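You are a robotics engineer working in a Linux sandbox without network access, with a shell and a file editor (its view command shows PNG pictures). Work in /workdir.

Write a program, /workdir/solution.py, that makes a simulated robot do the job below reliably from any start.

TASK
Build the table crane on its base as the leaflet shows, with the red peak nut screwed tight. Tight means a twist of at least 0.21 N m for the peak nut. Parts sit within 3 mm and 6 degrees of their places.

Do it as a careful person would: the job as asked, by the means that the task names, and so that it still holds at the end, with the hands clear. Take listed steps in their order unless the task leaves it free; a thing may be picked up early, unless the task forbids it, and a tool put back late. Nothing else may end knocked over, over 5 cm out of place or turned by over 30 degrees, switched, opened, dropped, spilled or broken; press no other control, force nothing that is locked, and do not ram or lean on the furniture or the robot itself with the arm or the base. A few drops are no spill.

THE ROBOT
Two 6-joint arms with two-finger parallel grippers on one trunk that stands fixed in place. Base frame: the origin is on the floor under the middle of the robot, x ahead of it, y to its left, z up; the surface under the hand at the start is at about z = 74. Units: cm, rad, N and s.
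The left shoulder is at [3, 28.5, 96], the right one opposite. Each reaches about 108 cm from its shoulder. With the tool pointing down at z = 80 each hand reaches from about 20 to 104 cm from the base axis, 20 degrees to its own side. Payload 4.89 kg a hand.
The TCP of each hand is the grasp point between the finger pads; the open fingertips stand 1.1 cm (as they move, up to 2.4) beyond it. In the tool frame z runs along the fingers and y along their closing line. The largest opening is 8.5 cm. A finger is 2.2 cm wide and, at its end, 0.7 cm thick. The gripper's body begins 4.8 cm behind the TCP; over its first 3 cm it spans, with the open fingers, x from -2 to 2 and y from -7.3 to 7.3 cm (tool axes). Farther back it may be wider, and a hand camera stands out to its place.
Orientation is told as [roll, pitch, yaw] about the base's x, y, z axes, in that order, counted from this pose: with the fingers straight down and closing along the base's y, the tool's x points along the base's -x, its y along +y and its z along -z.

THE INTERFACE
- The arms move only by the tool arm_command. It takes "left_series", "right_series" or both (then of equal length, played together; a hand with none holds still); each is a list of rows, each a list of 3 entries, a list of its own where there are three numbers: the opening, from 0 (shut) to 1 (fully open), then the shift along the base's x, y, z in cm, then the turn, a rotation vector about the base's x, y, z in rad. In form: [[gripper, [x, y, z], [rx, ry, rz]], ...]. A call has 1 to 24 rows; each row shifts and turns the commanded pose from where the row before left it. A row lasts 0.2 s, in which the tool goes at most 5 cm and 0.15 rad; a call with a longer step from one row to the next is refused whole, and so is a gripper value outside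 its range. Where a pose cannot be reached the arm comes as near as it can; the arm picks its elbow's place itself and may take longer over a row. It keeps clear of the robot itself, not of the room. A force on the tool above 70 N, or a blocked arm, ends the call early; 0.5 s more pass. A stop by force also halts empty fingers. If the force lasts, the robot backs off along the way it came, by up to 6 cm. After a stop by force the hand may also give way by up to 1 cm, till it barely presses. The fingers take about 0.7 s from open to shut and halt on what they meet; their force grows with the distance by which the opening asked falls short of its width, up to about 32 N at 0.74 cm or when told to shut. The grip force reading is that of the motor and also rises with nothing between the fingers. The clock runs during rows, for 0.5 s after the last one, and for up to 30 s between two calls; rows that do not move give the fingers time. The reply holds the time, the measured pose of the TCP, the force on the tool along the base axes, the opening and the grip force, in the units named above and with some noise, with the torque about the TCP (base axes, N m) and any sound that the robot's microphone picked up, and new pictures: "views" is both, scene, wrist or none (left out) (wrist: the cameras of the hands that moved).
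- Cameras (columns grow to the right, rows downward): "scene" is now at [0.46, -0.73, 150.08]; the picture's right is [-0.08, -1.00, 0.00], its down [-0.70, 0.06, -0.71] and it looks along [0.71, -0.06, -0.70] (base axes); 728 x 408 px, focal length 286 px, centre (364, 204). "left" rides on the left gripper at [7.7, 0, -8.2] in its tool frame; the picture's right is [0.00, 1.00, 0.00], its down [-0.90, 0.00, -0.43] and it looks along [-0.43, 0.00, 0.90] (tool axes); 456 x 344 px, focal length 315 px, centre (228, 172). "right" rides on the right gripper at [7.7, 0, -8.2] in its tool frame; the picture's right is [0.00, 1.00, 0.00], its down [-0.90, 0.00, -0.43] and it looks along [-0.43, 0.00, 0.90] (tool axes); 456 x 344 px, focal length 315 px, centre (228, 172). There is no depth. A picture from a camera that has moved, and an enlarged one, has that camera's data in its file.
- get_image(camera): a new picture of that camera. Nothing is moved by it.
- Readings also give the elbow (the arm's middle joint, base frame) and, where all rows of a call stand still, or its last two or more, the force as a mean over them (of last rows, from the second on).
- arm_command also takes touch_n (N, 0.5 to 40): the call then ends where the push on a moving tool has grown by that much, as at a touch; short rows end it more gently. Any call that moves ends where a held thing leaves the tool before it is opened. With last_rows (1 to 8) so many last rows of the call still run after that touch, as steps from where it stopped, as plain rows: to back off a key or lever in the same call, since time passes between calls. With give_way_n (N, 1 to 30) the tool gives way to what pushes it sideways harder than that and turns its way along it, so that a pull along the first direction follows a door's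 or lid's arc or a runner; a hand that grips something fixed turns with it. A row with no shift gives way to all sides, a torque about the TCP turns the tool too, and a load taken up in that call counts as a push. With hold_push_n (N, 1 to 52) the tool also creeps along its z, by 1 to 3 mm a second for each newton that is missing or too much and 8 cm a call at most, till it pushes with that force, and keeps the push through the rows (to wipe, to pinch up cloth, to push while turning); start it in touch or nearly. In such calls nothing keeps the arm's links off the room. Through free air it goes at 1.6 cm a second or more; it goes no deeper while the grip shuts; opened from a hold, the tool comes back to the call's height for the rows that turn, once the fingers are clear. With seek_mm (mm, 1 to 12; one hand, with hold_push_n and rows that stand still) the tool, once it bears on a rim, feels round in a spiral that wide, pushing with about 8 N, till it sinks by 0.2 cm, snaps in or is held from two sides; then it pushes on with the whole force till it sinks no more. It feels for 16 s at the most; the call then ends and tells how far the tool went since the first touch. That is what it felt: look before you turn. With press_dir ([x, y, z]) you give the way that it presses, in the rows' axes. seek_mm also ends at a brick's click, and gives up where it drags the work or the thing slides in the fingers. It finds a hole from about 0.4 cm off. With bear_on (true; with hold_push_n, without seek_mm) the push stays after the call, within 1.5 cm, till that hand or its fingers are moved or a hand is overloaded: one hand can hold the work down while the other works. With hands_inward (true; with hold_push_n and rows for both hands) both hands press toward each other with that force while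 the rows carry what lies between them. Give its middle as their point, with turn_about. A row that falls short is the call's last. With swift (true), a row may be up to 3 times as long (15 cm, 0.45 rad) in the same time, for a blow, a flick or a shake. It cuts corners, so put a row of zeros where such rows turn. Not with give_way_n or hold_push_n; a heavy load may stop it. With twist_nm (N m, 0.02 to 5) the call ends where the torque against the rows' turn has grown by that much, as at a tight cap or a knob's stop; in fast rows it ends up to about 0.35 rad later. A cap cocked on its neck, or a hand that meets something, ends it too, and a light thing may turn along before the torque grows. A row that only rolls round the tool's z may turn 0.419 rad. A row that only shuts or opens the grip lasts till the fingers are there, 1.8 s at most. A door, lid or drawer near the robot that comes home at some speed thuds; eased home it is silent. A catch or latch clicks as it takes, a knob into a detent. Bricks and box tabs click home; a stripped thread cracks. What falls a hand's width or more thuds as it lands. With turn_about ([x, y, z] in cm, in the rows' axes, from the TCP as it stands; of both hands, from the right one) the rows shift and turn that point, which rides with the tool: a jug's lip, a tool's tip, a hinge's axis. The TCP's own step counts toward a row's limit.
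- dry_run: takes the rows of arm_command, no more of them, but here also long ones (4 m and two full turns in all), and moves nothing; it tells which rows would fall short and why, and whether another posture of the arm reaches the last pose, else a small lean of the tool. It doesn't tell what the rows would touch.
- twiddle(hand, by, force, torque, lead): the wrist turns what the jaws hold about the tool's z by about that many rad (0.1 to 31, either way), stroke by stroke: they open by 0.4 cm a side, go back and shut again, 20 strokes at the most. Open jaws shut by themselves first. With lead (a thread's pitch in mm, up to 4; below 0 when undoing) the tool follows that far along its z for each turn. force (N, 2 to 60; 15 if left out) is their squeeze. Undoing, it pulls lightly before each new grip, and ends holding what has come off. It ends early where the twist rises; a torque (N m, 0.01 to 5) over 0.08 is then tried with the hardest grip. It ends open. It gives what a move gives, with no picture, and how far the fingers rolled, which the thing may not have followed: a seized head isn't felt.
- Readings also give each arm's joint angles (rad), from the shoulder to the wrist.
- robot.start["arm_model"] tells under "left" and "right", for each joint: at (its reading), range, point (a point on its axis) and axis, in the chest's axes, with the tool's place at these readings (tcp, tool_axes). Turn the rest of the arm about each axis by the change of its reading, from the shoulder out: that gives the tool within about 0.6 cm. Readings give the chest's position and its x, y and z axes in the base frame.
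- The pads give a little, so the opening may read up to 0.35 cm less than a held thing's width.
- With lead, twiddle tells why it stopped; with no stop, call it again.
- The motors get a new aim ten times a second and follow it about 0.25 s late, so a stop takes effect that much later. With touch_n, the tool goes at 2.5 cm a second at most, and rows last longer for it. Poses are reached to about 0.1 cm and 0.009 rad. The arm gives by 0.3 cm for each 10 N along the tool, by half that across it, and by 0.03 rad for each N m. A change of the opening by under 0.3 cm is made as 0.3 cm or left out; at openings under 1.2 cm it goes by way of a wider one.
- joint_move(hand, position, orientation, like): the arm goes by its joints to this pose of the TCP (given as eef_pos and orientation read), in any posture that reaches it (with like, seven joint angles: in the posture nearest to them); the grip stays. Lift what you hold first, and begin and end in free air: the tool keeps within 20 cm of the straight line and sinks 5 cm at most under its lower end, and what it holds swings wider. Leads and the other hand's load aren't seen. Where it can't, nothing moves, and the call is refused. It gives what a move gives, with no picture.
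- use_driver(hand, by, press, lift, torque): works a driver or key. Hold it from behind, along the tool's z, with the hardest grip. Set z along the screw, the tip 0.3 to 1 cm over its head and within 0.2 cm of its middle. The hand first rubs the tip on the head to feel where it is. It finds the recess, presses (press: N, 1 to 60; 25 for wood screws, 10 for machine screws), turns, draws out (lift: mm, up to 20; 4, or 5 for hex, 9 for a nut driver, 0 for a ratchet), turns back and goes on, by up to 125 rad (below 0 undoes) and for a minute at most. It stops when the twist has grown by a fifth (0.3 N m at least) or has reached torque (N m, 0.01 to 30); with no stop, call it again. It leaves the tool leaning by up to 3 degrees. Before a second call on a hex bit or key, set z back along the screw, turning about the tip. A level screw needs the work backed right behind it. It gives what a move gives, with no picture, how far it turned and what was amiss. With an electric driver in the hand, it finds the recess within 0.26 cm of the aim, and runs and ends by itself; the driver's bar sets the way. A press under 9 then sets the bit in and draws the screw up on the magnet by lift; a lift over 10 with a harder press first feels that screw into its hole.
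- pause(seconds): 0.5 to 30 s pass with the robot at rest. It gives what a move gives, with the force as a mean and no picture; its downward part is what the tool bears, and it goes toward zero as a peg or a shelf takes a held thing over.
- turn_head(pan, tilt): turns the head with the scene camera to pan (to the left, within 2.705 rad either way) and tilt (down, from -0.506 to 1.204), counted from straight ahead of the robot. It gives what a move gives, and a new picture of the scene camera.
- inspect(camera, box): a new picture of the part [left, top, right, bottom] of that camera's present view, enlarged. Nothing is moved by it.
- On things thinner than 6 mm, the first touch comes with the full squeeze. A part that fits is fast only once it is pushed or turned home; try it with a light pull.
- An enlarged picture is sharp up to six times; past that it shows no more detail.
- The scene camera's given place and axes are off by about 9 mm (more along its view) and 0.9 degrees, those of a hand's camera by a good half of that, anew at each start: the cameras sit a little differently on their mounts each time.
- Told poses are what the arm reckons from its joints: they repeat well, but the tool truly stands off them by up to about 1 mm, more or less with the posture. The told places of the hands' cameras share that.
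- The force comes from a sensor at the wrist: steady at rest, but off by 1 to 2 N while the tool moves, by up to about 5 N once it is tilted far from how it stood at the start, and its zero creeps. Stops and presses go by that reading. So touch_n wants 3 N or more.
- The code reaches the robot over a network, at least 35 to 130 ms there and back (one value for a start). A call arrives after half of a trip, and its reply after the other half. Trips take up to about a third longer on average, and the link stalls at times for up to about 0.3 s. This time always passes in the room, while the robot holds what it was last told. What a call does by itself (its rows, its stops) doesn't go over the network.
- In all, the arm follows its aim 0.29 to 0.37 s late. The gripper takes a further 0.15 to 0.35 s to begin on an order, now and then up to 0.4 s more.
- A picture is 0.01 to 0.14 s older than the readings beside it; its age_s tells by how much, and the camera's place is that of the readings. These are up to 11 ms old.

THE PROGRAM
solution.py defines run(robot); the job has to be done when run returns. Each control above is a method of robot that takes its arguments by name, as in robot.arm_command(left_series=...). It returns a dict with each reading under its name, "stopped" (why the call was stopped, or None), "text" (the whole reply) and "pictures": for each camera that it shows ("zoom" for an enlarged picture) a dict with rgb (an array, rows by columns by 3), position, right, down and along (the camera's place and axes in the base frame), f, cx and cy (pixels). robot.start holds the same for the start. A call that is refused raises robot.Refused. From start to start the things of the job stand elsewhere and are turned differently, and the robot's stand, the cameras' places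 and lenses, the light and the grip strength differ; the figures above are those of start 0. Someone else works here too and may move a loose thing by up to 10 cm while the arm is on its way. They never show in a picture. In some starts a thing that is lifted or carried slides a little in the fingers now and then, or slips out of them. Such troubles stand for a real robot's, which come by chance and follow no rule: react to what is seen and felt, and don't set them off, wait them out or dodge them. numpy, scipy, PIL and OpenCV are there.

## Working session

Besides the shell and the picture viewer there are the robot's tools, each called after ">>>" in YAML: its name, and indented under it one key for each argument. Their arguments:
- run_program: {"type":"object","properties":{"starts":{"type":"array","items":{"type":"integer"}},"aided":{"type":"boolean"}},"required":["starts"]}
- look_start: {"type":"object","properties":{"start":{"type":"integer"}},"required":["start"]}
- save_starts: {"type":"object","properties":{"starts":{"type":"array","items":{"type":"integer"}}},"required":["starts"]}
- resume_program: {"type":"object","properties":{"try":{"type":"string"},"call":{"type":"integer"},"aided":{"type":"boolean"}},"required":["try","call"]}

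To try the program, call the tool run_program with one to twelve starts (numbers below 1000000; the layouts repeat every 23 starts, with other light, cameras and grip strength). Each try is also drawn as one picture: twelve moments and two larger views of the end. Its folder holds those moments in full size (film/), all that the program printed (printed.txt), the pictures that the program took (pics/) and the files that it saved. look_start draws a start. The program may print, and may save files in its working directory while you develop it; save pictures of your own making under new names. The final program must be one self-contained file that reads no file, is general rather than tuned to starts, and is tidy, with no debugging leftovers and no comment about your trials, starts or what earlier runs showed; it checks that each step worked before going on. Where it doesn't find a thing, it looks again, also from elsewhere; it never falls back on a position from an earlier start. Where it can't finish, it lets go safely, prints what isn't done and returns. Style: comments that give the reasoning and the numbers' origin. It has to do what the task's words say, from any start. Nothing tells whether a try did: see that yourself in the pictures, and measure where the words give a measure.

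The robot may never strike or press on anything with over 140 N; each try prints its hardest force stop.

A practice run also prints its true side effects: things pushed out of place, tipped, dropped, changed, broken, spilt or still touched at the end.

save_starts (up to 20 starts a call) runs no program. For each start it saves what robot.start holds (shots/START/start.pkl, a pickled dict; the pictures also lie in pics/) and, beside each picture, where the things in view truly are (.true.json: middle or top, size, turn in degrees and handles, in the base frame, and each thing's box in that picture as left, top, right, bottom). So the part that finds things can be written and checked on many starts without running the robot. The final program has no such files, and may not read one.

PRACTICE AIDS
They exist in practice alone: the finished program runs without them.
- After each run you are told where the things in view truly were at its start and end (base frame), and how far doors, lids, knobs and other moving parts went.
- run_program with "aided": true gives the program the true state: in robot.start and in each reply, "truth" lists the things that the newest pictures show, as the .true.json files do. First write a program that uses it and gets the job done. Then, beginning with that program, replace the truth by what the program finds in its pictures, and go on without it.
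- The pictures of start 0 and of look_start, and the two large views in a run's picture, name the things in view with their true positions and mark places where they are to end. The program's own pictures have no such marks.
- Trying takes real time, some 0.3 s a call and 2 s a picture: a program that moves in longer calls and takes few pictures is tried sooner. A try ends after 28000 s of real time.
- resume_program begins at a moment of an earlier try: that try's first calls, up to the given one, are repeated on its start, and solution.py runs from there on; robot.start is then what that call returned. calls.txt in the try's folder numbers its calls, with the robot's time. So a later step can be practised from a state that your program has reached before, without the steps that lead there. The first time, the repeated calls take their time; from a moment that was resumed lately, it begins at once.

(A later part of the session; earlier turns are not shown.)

View /workdir/pics/sheet0.png

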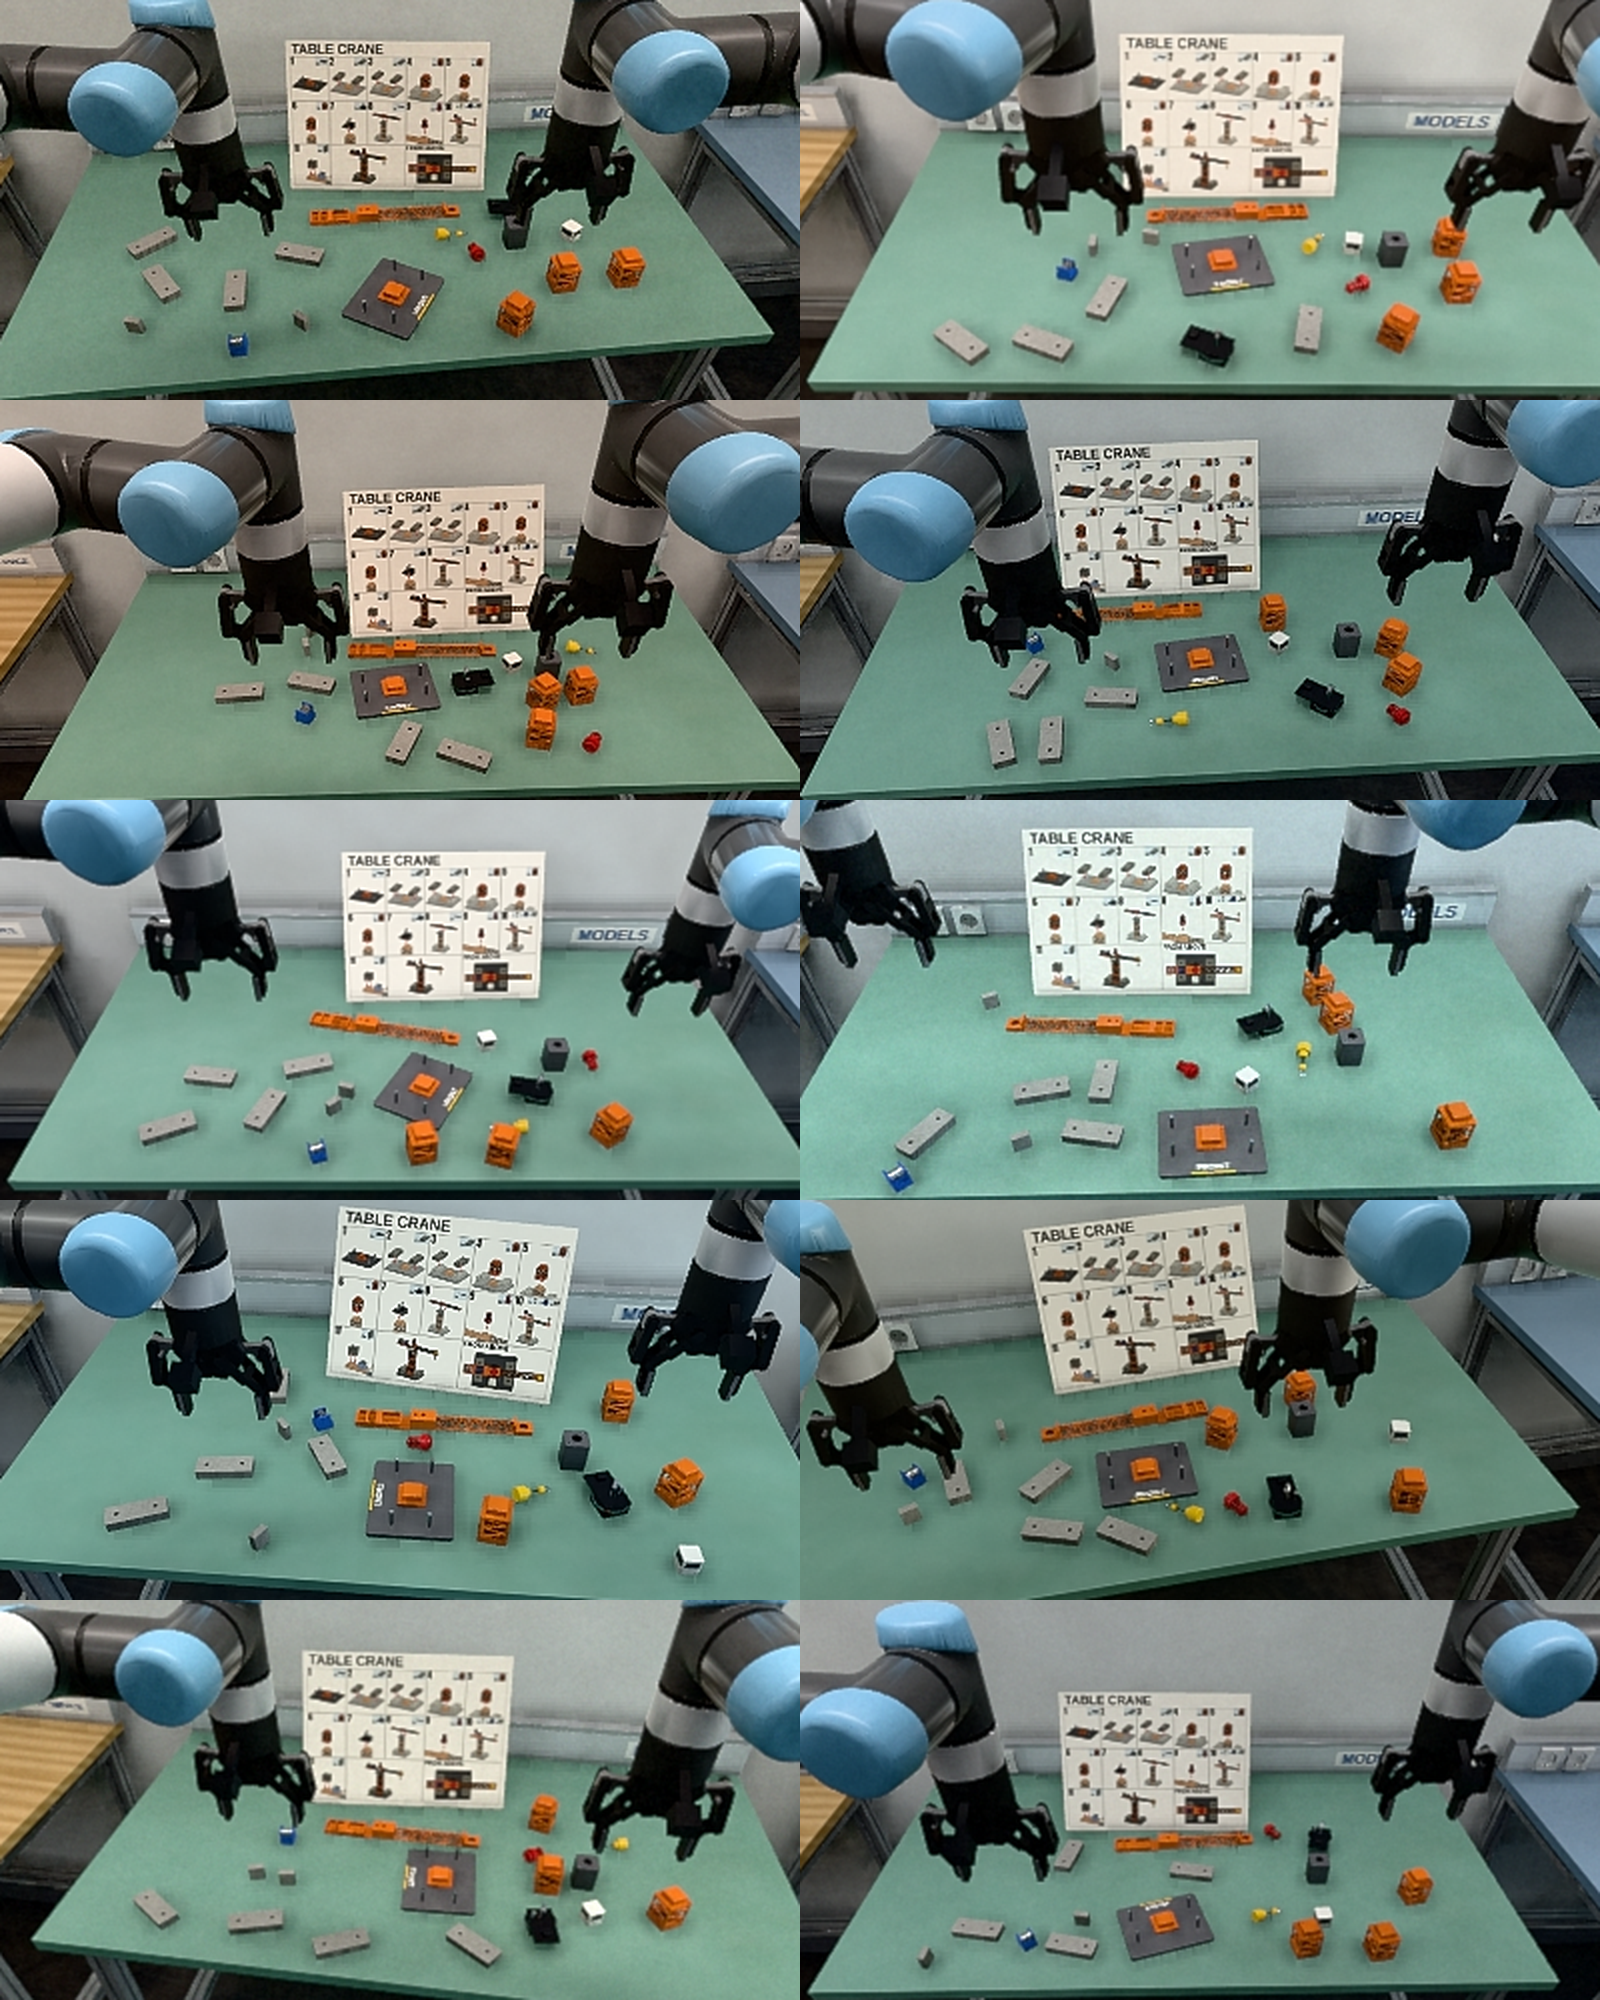

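View /workdir/pics/sheet1.png

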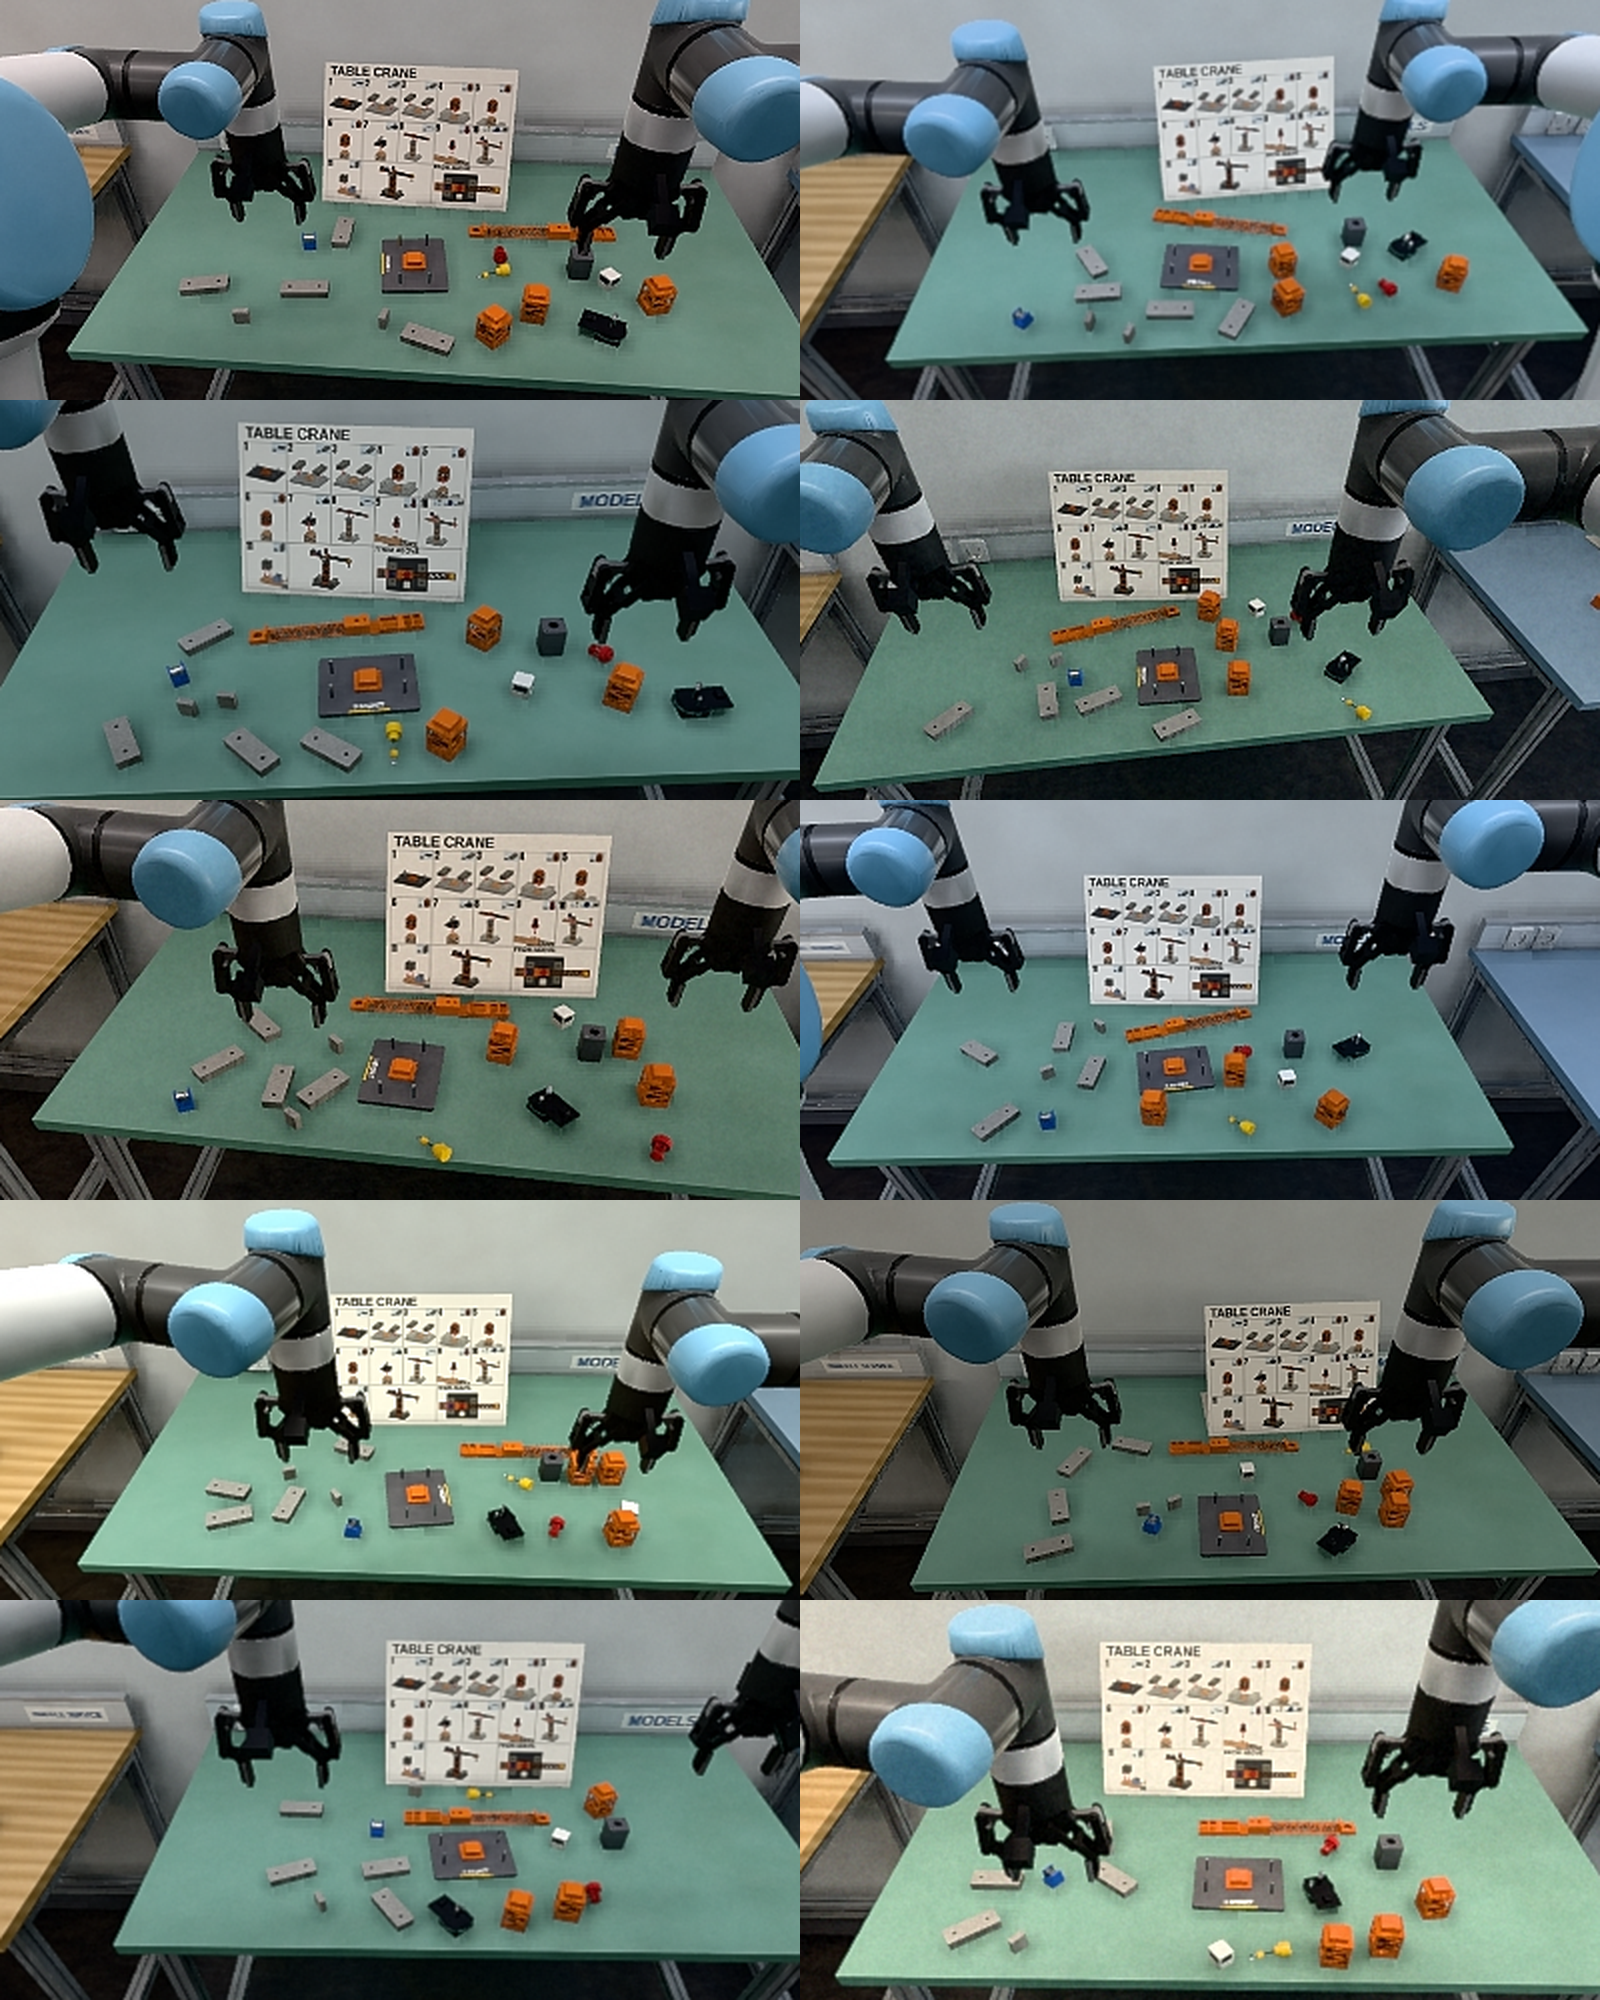

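```bash
mkdir -p /workdir/dev; cd /workdir; cat > dev/xlib.py <<'E'
import numpy as np, pickle, time, os
from scipy.spatial.transform import Rotation as Rot
from PIL import Image
R0=np.diag([-1.,1,-1])
def ori2R(o): return Rot.from_euler('xyz',o).as_matrix()@R0
def down(yaw,tilt=0.):
    return Rot.from_euler('z',yaw).as_matrix()@Rot.from_euler('y',tilt).as_matrix()@R0
class X:
    def __init__(s,robot):
        s.r=robot; s.st=dict(robot.start); s.log=[]; s.g={'left':1.,'right':1.}
    def call(s,name,**k):
        t=time.time()
        r=getattr(s.r,name)(**k)
        s.st.update({a:b for a,b in r.items()})
        s.dt=time.time()-t
        return r
    def pose(s,h): return np.array(s.st[h+'_eef_pos']),ori2R(s.st[h+'_orientation'])
    def move(s,h,p,R=None,g=None,step=4.5,rstep=.14,settle=0,**k):
        p0,Ra=s.pose(h)
        if R is None: R=Ra
        if g is not None: s.g[h]=g
        d=np.array(p)-p0; rv=Rot.from_matrix(R@Ra.T).as_rotvec()
        n=int(max(1,np.ceil(np.linalg.norm(d)/step),np.ceil(np.linalg.norm(rv)/rstep)))
        rows=[[s.g[h],list(d/n),list(rv/n)]]*n+[[s.g[h],[0,0,0],[0,0,0]]]*settle
        while rows:
            r=s.call('arm_command',**{h+'_series':rows[:24]},**k); rows=rows[24:]
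            if r['stopped']: print('STOP',r['stopped']); break
        p1,R1=s.pose(h)
        print('move',h,np.round(p,2),'err',np.round(p1-p,2),np.round(Rot.from_matrix(R1@R.T).as_rotvec(),3),'t',r['t'],'real %.1f'%s.dt)
        return r
    def pic(s,h,name,box=None):
        r=s.call('inspect',camera=h,box=[float(b) for b in box]) if box is not None else s.call('get_image',camera=h)
        P=dict(r['pictures']['zoom' if box is not None else h])
        P['name']=name; P['hand']=h; P['truth']=r.get('truth')
        if h!='scene': P['tcp']=s.st[h+'_eef_pos']; P['ori']=s.st[h+'_orientation']; P['q']=s.st[h+'_joint angles']
        s.log.append(P); Image.fromarray(P['rgb']).save(name+'.png')
        return P
    def save(s): pickle.dump(s.log,open('log.pkl','wb'))
def proj(P,X):
    d=np.asarray(X)-P['position']; z=d@P['along']
    return np.stack([P['cx']+P['f']*(d@P['right'])/z,P['cy']+P['f']*(d@P['down'])/z],-1)
E
cat > solution.py <<'E'
import sys,os; sys.path.insert(0,'/workdir/dev')
from xlib import *
def run(robot):
    print(os.getcwd())
    x=X(robot)
    print(robot.start['truth'])
    r=x.move('left',[75,30,100],down(0))
    print(r['text'])
    r=x.move('right',[72,-7,92],down(0))
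    P=x.pic('right','a'); print(x.dt, P['truth'])
    r=x.move('right',[72,-7,92],down(0),settle=2)
    print(r['text'])
    r=x.move('right',[72,-7,92],down(1.5))
    P=x.pic('right','b'); print(x.dt)
    r=x.move('right',[72,-7,92],down(3))
    P=x.pic('right','c'); print(x.dt)
    r=x.move('right',[72,-7,92],down(1.5))
    r=x.move('right',[72,-7,92],down(-1.5))
    P=x.pic('right','d'); print(x.dt)
    r=x.call('dry_run',right_series=[[1,[30,20,0],[0,0,0]],[1,[0,20,0],[0,0,0]]]); print(r)
    r=x.call('pause',seconds=1); print(r['text'])
    x.save()
E
```

```text
(no output)
```

>>> run_program:
  starts: [0]
  aided: true

```text
start 0: the program ran to its end; ended at 22 s after 13 calls; force stops 0; side effects: none; picture: runs/004_start0/film.png
truly, at the start (base frame, cm): crane base middle [71.7, -7.0, 75.9], turned -32.0 degrees; ballast slab middle [76.1, 21.4, 74.8], turned -87.0 degrees; ballast slab middle [91.1, 38.9, 74.8], turned -142.0 degrees; ballast slab middle [84.6, 10.0, 74.8], turned 160.0 degrees; ballast slab middle [79.3, 35.0, 74.8], turned -56.0 degrees; mast section middle [63.5, -26.7, 77.3], turned 41.0 degrees; mast section middle [72.3, -49.2, 77.3], turned 93.0 degrees; mast section middle [72.2, -37.6, 77.3], turned 93.0 degrees; slewing deck middle [93.6, -32.5, 76.7], turned 175.0 degrees; crane jib middle [95.3, -7.3, 75.1], turned -91.0 degrees; crane cab middle [85.0, -43.3, 75.5], turned -146.0 degrees; counterweight middle [68.9, 37.3, 75.5], turned 163.0 degrees; counterweight middle [66.9, 9.3, 75.5], turned -44.0 degrees; crane winch middle [62.9, 19.5, 75.5], turned -180.0 degrees; hook block middle [87.4, -20.0, 74.9], turned -170.0 degrees; peak nut middle [81.5, -23.5, 75.3], turned 10.0 degrees
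truly, at the end (base frame, cm): crane base middle [71.7, -7.0, 75.9], turned -32.0 degrees; ballast slab middle [76.1, 21.4, 74.8], turned -87.0 degrees; ballast slab middle [91.1, 38.9, 74.8], turned -142.0 degrees; ballast slab middle [84.6, 10.0, 74.8], turned 160.0 degrees; ballast slab middle [79.3, 35.0, 74.8], turned -56.0 degrees; mast section middle [63.5, -26.7, 77.3], turned 41.0 degrees; mast section middle [72.2, -37.6, 77.3], turned 93.0 degrees; slewing deck middle [93.6, -32.5, 76.7], turned 175.0 degrees; crane jib middle [95.3, -7.3, 75.1], turned -91.0 degrees; counterweight middle [68.9, 37.3, 75.5], turned 163.0 degrees; counterweight middle [66.9, 9.3, 75.5], turned -44.0 degrees; crane winch middle [62.9, 19.5, 75.5], turned -180.0 degrees; hook block middle [87.4, -20.0, 74.9], turned -170.0 degrees; peak nut middle [81.5, -23.5, 75.3], turned 10.0 degrees; table crane leaflet middle [113.8, -9.6, 87.3], turned -97.0 degrees
], 'size': [3.6, 9.0, 1.6], 'yaw': 160.0, 'tilt': 0, 'foot_top_z': [74.0, 75.6]}, {'name': 'ballast slab', 'centre': [79.3, 35.0, 74.8], 'size': [3.6, 9.0, 1.6], 'yaw': -56.0, 'tilt': 0, 'foot_top_z': [74.0, 75.6]}, {'name': 'mast section', 'centre': [63.5, -26.7, 77.3], 'size': [4.4, 4.4, 6.6], 'yaw': 41.0, 'tilt': 0, 'foot_top_z': [74.0, 80.6]}, {'name': 'mast section', 'centre': [72.3, -49.2, 77.3], 'size': [4.4, 4.4, 6.6], 'yaw': 93.0, 'tilt': 0, 'foot_top_z': [74.0, 80.6]}, {'name': 'mast section', 'centre': [72.2, -37.6, 77.3], 'size': [4.4, 4.4, 6.6], 'yaw': 93.0, 'tilt': 0, 'foot_top_z': [74.0, 80.6]}, {'name': 'slewing deck', 'centre': [93.6, -32.5, 76.7], 'size': [5.4, 8.1, 5.5], 'yaw': 175.0, 'tilt': 0, 'foot_top_z': [74.0, 79.5]}, {'name': 'crane jib', 'centre': [95.3, -7.3, 75.1], 'size': [30.8, 3.6, 2.2], 'yaw':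 -91.0, 'tilt': 0, 'foot_top_z': [74.0, 76.2]}, {'name': 'crane cab', 'centre': [85.0, -43.3, 75.5], 'size': [3.0, 2.8, 3.0], 'yaw': -146.0, 'tilt': 0, 'foot_top_z': [74.0, 77.0]}, {'name': 'counterweight', 'centre': [68.9, 37.3, 75.5], 'size': [1.2, 2.8, 3.0], 'yaw': 163.0, 'tilt': 0, 'foot_top_z': [74.0, 77.0]}, {'name': 'counterweight', 'centre': [66.9, 9.3, 75.5], 'size': [1.2, 2.8, 3.0], 'yaw': -44.0, 'tilt': 0, 'foot_top_z': [74.0, 77.0]}, {'name': 'crane winch', 'centre': [62.9, 19.5, 75.5], 'size': [3.0, 2.6, 3.0], 'yaw': -180.0, 'tilt': 0, 'foot_top_z': [74.0, 77.0]}, {'name': 'hook block', 'centre': [87.4, -20.0, 74.9], 'size': [2.4, 2.4, 6.6], 'yaw': -170.0, 'tilt': 80, 'foot_top_z': [72.9, 76.8]}, {'name': 'peak nut', 'centre': [81.5, -23.5, 75.3], 'size': [2.8, 2.8, 4.4], 'yaw': 10.0, 'tilt': 100, 'foot_top_z': [73.5, 77.0]}], 'pictures': {}}
t: 21.5
left_eef_pos: [75.0, 30.01, 99.97]
left_orientation: [0.0, 0.0, -0.002]
left_wrist_force: [0.1, 0.0, 0.1]
left_mean force: [-0.05, -0.06, -0.13]
left_torque: [0.01, 0.01, 0.0]
left_finger_gap: 8.52
left_grip_force: 0.1
left_joint angles: [-0.021, 0.506, 0.0, 1.297, 1.803, 1.571, -0.021]
left_elbow: [26.61, 41.69, 133.2]
right_eef_pos: [71.99, -7.0, 91.96]
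right_orientation: [0.002, -0.001, -1.498]
right_wrist_force: [0.3, -0.1, 0.8]
right_mean force: [0.26, -0.1, 0.65]
right_torque: [0.01, 0.05, -0.01]
right_finger_gap: 8.52
right_grip_force: 0.0
right_joint angles: [0.307, 0.674, 0.0, 1.237, 1.911, 1.573, 1.806]
right_elbow: [31.1, -33.3, 129.19]
chest position: [0.01, 0.01, 96.01]
chest axes: [[1.0, 0.0, 0.0], [0.0, 1.0, 0.0], [0.0, 0.0, 1.0]]
head pan, tilt: [-0.08, 0.777]
```

```bash
cd /workdir; cut -c1-400 runs/004_start0/printed.txt | grep -v "^left_\|^right_\|^chest"; cat runs/004_start0/calls.txt | cut -c1-200; ls runs/004_start0/pics
```

```text
/workdir/runs/004_start0
[{'name': 'crane base', 'centre': [71.7, -7.0, 75.9], 'size': [16.0, 13.0, 3.8], 'yaw': -32.0, 'tilt': 0, 'foot_top_z': [74.0, 77.8]}, {'name': 'ballast slab', 'centre': [76.1, 21.4, 74.8], 'size': [3.6, 9.0, 1.6], 'yaw': -87.0, 'tilt': 0, 'foot_top_z': [74.0, 75.6]}, {'name': 'ballast slab', 'centre': [91.1, 38.9, 74.8], 'size': [3.6, 9.0, 1.6], 'yaw': -142.0, 'tilt': 0, 'foot_top_z': [74.0, 75.6
move left [ 75  30 100] err [-0.01  0.01  0.  ] [-0.002  0.002 -0.002] t 1.7 real 1.1
t: 1.7
left joints allow a turn about the tool's z of: [2.967, -2.967]
head pan, tilt: [-0.08, 0.777]
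move right [72 -7 92] err [-0.02  0.06 -0.06] [-0.002  0.002  0.   ] t 4.0 real 1.4
0.8183465003967285 [{'name': 'crane base', 'centre': [71.7, -7.0, 75.9], 'size': [16.0, 13.0, 3.8], 'yaw': -32.0, 'tilt': 0, 'foot_top_z': [74.0, 77.8]}, {'name': 'ballast slab', 'centre': [76.1, 21.4, 74.8], 'size': [3.6, 9.0, 1.6], 'yaw': -87.0, 'tilt': 0, 'foot_top_z': [74.0, 75.6]}, {'name': 'ballast slab', 'centre': [91.1, 38.9, 74.8], 'size': [3.6, 9.0, 1.6], 'yaw': -142.0, 'tilt': 0, 'foot_
move right [72 -7 92] err [-0.04  0.03  0.06] [0. 0. 0.] t 5.5 real 0.9
t: 5.5
right joints allow a turn about the tool's z of: [2.618, -3.316]
head pan, tilt: [-0.08, 0.777]
move right [72 -7 92] err [-0.01 -0.04 -0.1 ] [0.    0.002 0.003] t 8.4 real 2.7
0.76416015625
move right [72 -7 92] err [ 0.02 -0.02  0.06] [-0.002  0.002 -0.001] t 11.5 real 1.8
1.058933973312378
move right [72 -7 92] err [-0.03 -0.04 -0.07] [ 0.002 -0.002 -0.004] t 14.6 real 1.7
move right [72 -7 92] err [ 0.    0.   -0.03] [ 0.    -0.002  0.001] t 19.7 real 2.9
1.0205860137939453
{'stopped': None, 'text': 'right hand would fall short: row 1, 2 (row 1: joint 3 at its end (1 is at the shoulder); short by 20.4 cm and 0.0 rad; no clear posture reaches the last pose from here)', 'right hand would fall short': 'row 1, 2 (row 1: joint 3 at its end (1 is at the shoulder); short by 20.4 cm and 0.0 rad; no clear posture reaches the last pose from here)', 'truth': [{'name': 'crane ba
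t: 21.5
head pan, tilt: [-0.08, 0.777]
1 1.7 s arm_command
2 4.0 s arm_command
3 4.1 s get_image
4 5.5 s arm_command
5 8.4 s arm_command
6 8.5 s get_image
7 11.5 s arm_command
8 11.6 s get_image
9 14.6 s arm_command
10 19.7 s arm_command
11 19.8 s get_image
12 20.0 s dry_run
13 21.5 s pause
000_left.json
000_left.png
000_right.json
000_right.png
000_scene.json
000_scene.png
003_right.json
003_right.png
007_right.json
007_right.png
010_right.json
010_right.png
014_right.json
014_right.png
```

View /workdir/runs/004_start0/a.png

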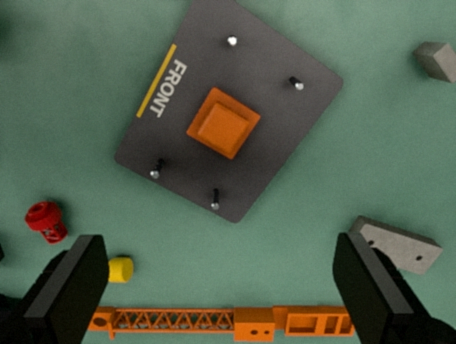

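```bash
cd /workdir; cat >> dev/xlib.py <<'E'
CAMP=np.array([7.65,0,-8.15]); CAMA=np.array([-0.4289,0,0.9033])
def lookat(x,h,T,yaw,tilt,dist,name,half):
    R=down(yaw,tilt)
    p=np.array(T)-R@(CAMP+dist*CAMA)
    p0,Ra=x.pose(h)
    # keep the wrist turn short of its ends by going through the nominal yaw
    y0=np.arctan2(-Ra[0,1],Ra[1,1])
    if abs(y0-yaw)>2.5: x.move(h,p0+[0,0,2],down((y0+yaw)/2))
    x.move(h,p,R,settle=1)
    w=min(228,half/dist*314.6*456/344); hh=w*344/456
    return x.pic(h,name,[228-w,172-hh,228+w,172+hh])
E
cat > solution.py <<'E'
import sys,os; sys.path.insert(0,'/workdir/dev')
from xlib import *
def run(robot):
    x=X(robot)
    T={}
    for t in robot.start['truth']: T.setdefault(t['name'],[]).append(t)
    def tour(h,c,nm,half,dist=20):
        c=np.array(c,float)
        p,R=x.pose(h); x.move(h,[p[0],p[1],max(p[2],92)]); x.move(h,[c[0],c[1],92],down(0))
        for i,(yaw,tilt) in enumerate([(-2.4,0),(-1.57,0),(-1.57,-.6),(0,-.6),(0,0),(1.57,-.6),(1.57,0),(0.8,.4)]):
            lookat(x,h,c,yaw,tilt,dist+(3 if tilt<0 else 0),f'{nm}{i}',half)
        x.save()
    x.move('left',[55,45,105],down(0))
    tour('right',T['slewing deck'][0]['centre'],'deck',5)
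    tour('right',T['peak nut'][0]['centre'],'nut',3)
    tour('right',T['hook block'][0]['centre'],'hook',4)
    tour('right',T['crane cab'][0]['centre'],'cab',3)
    tour('right',[65.8,-33.4,77.3],'mast',5)
    tour('right',[86,-37.5,77.3],'stand',5)
    tour('right',T['crane base'][0]['centre'],'base',10,22)
    x.move('right',[55,-45,105],down(0))
    tour('left',T['crane winch'][0]['centre'],'winch',3)
    tour('left',[88.7,6.1,75.5],'cw',3)
    tour('left',[63.9, 21.6, 74.8],'slab',5)
E
```

```text
(no output)
```

>>> run_program:
  starts: [1]
  aided: true

```text
start 1: the program ran to its end; ended at 261 s after 182 calls; force stops 0; side effects: none; picture: runs/005_start1/film.png
truly, at the start (base frame, cm): crane base middle [82.5, -6.6, 75.9], turned -79.0 degrees; ballast slab middle [73.8, 12.8, 74.8], turned -109.0 degrees; ballast slab middle [64.0, 34.2, 74.8], turned -38.0 degrees; ballast slab middle [67.2, -19.8, 74.8], turned 77.0 degrees; ballast slab middle [63.9, 21.6, 74.8], turned 157.0 degrees; mast section middle [65.8, -33.4, 77.3], turned 51.0 degrees; mast section middle [87.6, -47.7, 77.3], turned 172.0 degrees; mast section middle [75.9, -46.2, 77.3], turned -88.0 degrees; slewing deck middle [63.2, -3.9, 76.7], turned 156.0 degrees; crane jib middle [96.8, -8.1, 75.1], turned 94.0 degrees; crane cab middle [87.5, -30.5, 75.5], turned -102.0 degrees; counterweight middle [86.0, 16.3, 75.5], turned -92.0 degrees; counterweight middle [88.7, 6.1, 75.5], turned 165.0 degrees; crane winch middle [79.8, 20.2, 75.5], turned 71.0 degrees; hook block middle [88.7, -23.9, 74.9], turned -127.0 degrees; peak nut middle [76.8, -29.3, 75.3], turned 114.0 degrees
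truly, at the end (base frame, cm): crane base middle [82.5, -6.6, 75.9], turned -79.0 degrees; ballast slab middle [73.8, 12.8, 74.8], turned -109.0 degrees; ballast slab middle [64.0, 34.2, 74.8], turned -38.0 degrees; ballast slab middle [67.2, -19.8, 74.8], turned 77.0 degrees; ballast slab middle [63.9, 21.6, 74.8], turned 157.0 degrees; mast section middle [65.8, -33.4, 77.3], turned 51.0 degrees; mast section middle [87.6, -47.7, 77.3], turned 172.0 degrees; mast section middle [75.9, -46.2, 77.3], turned -88.0 degrees; slewing deck middle [63.2, -3.9, 76.7], turned 156.0 degrees; crane jib middle [96.8, -8.1, 75.1], turned 94.0 degrees; crane cab middle [87.5, -30.5, 75.5], turned -102.0 degrees; counterweight middle [86.0, 16.3, 75.5], turned -92.0 degrees; counterweight middle [88.7, 6.1, 75.5], turned 165.0 degrees; crane winch middle [79.8, 20.2, 75.5], turned 71.0 degrees; hook block middle [88.7, -23.9, 74.9], turned -127.0 degrees; peak nut middle [76.8, -29.3, 75.3], turned 114.0 degrees
2.9
move left [79.8  21.13 85.42] err [ 0.02 -0.01  0.01] [-0.002 -0.     0.005] t 196.7 real 1.4
move left [79.79 29.16 84.67] err [-0.   -0.03 -0.  ] [ 0.005 -0.006  0.002] t 198.8 real 1.1
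move left [70.84 20.2  84.67] err [-0.03  0.11  0.09] [-0.006  0.    -0.006] t 202.2 real 3.6
move left [78.87 20.2  85.42] err [-0.1  -0.01 -0.17] [ 0.004 -0.004  0.002] t 204.2 real 2.1
move left [79.79 11.24 84.67] err [ 0.07 -0.09  0.03] [-0.003  0.    -0.003] t 207.6 real 3.4
move left [79.8  19.27 85.42] err [0.07 0.02 0.02] [-0.003 -0.002 -0.003] t 209.6 real 1.9
move left [81.89 22.36 84.99] err [-0.04  0.05 -0.  ] [ 0.    -0.003  0.007] t 212.1 real 2.4
move left [81.85 22.41 92.  ] err [ 0.05 -0.01 -0.04] [ 0.003  0.003 -0.007] t 213.3 real 1.2
move left [88.7  6.1 92. ] err [-0.09 -0.08  0.02] [0. 0. 0.] t 215.5 real 3.1
move left [89.38  6.73 85.42] err [ 0.03  0.07 -0.01] [ 0.001 -0.001  0.004] t 220.0 real 4.3
move left [88.7   7.03 85.42] err [-0.02 -0.05  0.  ] [-0.002 -0.     0.003] t 222.2 real 2.1
move left [88.69 15.06 84.67] err [-0.02  0.04  0.08] [-0.    -0.004 -0.   ] t 224.2 real 1.9
move left [79.74  6.1  84.67] err [ 0.07  0.   -0.12] [-0.004 -0.002 -0.003] t 227.6 real 3.1
move left [87.77  6.1  85.42] err [-0.07 -0.02 -0.05] [-0.002  0.002  0.   ] t 229.6 real 1.8
move left [88.69 -2.86 84.67] err [-0.61  4.82  0.39] [-0.246  0.247 -0.805] t 231.7 real 2.0
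move left [88.7   5.17 85.42] err [-0.04  0.11  0.  ] [-0.007  0.002 -0.003] t 234.1 real 2.5
move left [90.79  8.26 84.99] err [-1.23 -1.47  0.13] [ 0.185 -0.087  0.382] t 235.7 real 1.6
move left [89.56  6.79 92.  ] err [-0.24  0.06 -4.59] [-0.    -0.001  0.   ] t 236.7 real 1.1
move left [63.9 21.6 92. ] err [ 0.09  0.07 -0.12] [-0.002 -0.002  0.002] t 239.3 real 2.7
move left [64.58 22.23 84.72] err [-0.07 -0.1   0.07] [ 0.002  0.001 -0.003] t 243.8 real 4.5
move left [63.9  22.53 84.72] err [0.04 0.05 0.01] [ 0.002  0.002 -0.001] t 246.0 real 2.4
move left [63.89 30.56 83.97] err [-0.06  0.02 -0.01] [ 0.001 -0.002  0.   ] t 248.0 real 2.0
move left [54.94 21.6  83.97] err [ 0.02  0.02 -0.01] [ 0.002 -0.004  0.006] t 251.4 real 3.3
move left [62.97 21.6  84.72] err [-0.04 -0.03  0.03] [0. 0. 0.] t 253.4 real 2.1
move left [63.89 12.64 83.97] err [0.01 0.04 0.01] [ 0.    -0.     0.001] t 256.8 real 3.2
move left [63.9  20.67 84.72] err [0.09 0.02 0.09] [-0.002 -0.007 -0.001] t 258.8 real 2.0
move left [65.99 23.76 84.29] err [-0.06  0.06 -0.05] [ 0.001 -0.001  0.001] t 261.3 real 2.2
```

```bash
cd /workdir; cat > dev/sheet.py <<'E'
import sys
from PIL import Image, ImageDraw
import numpy as np
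def sheet(files,out,cols=4,gamma=1.0,scale=1.0):
    ims=[Image.open(f).convert('RGB') if isinstance(f,str) else Image.fromarray(f) for f in files]
    if scale!=1: ims=[i.resize((int(i.width*scale),int(i.height*scale)),Image.LANCZOS) for i in ims]
    w=max(i.width for i in ims);h=max(i.height for i in ims)
    W=Image.new('RGB',(w*min(cols,len(ims)),h*((len(ims)+cols-1)//cols)))
    for k,i in enumerate(ims):
        if gamma!=1: i=Image.fromarray((255*(np.asarray(i)/255.)**gamma).astype('uint8'))
        if isinstance(files[k],str): ImageDraw.Draw(i).text((3,3),files[k].split('/')[-1],fill=(255,255,0))
        W.paste(i,((k%cols)*w,(k//cols)*h))
    W.save(out)
if __name__=='__main__':
    sheet(sys.argv[4:],sys.argv[1],int(sys.argv[2]),float(sys.argv[3]))
E
for n in deck nut hook cab mast stand base winch cw slab; do g=1; [ $n = deck ] && g=0.55; [ $n = stand ] && g=0.7; python3 dev/sheet.py pics/s_$n.png 4 $g runs/005_start1/$n?.png; done
```

```text
(no output)
```

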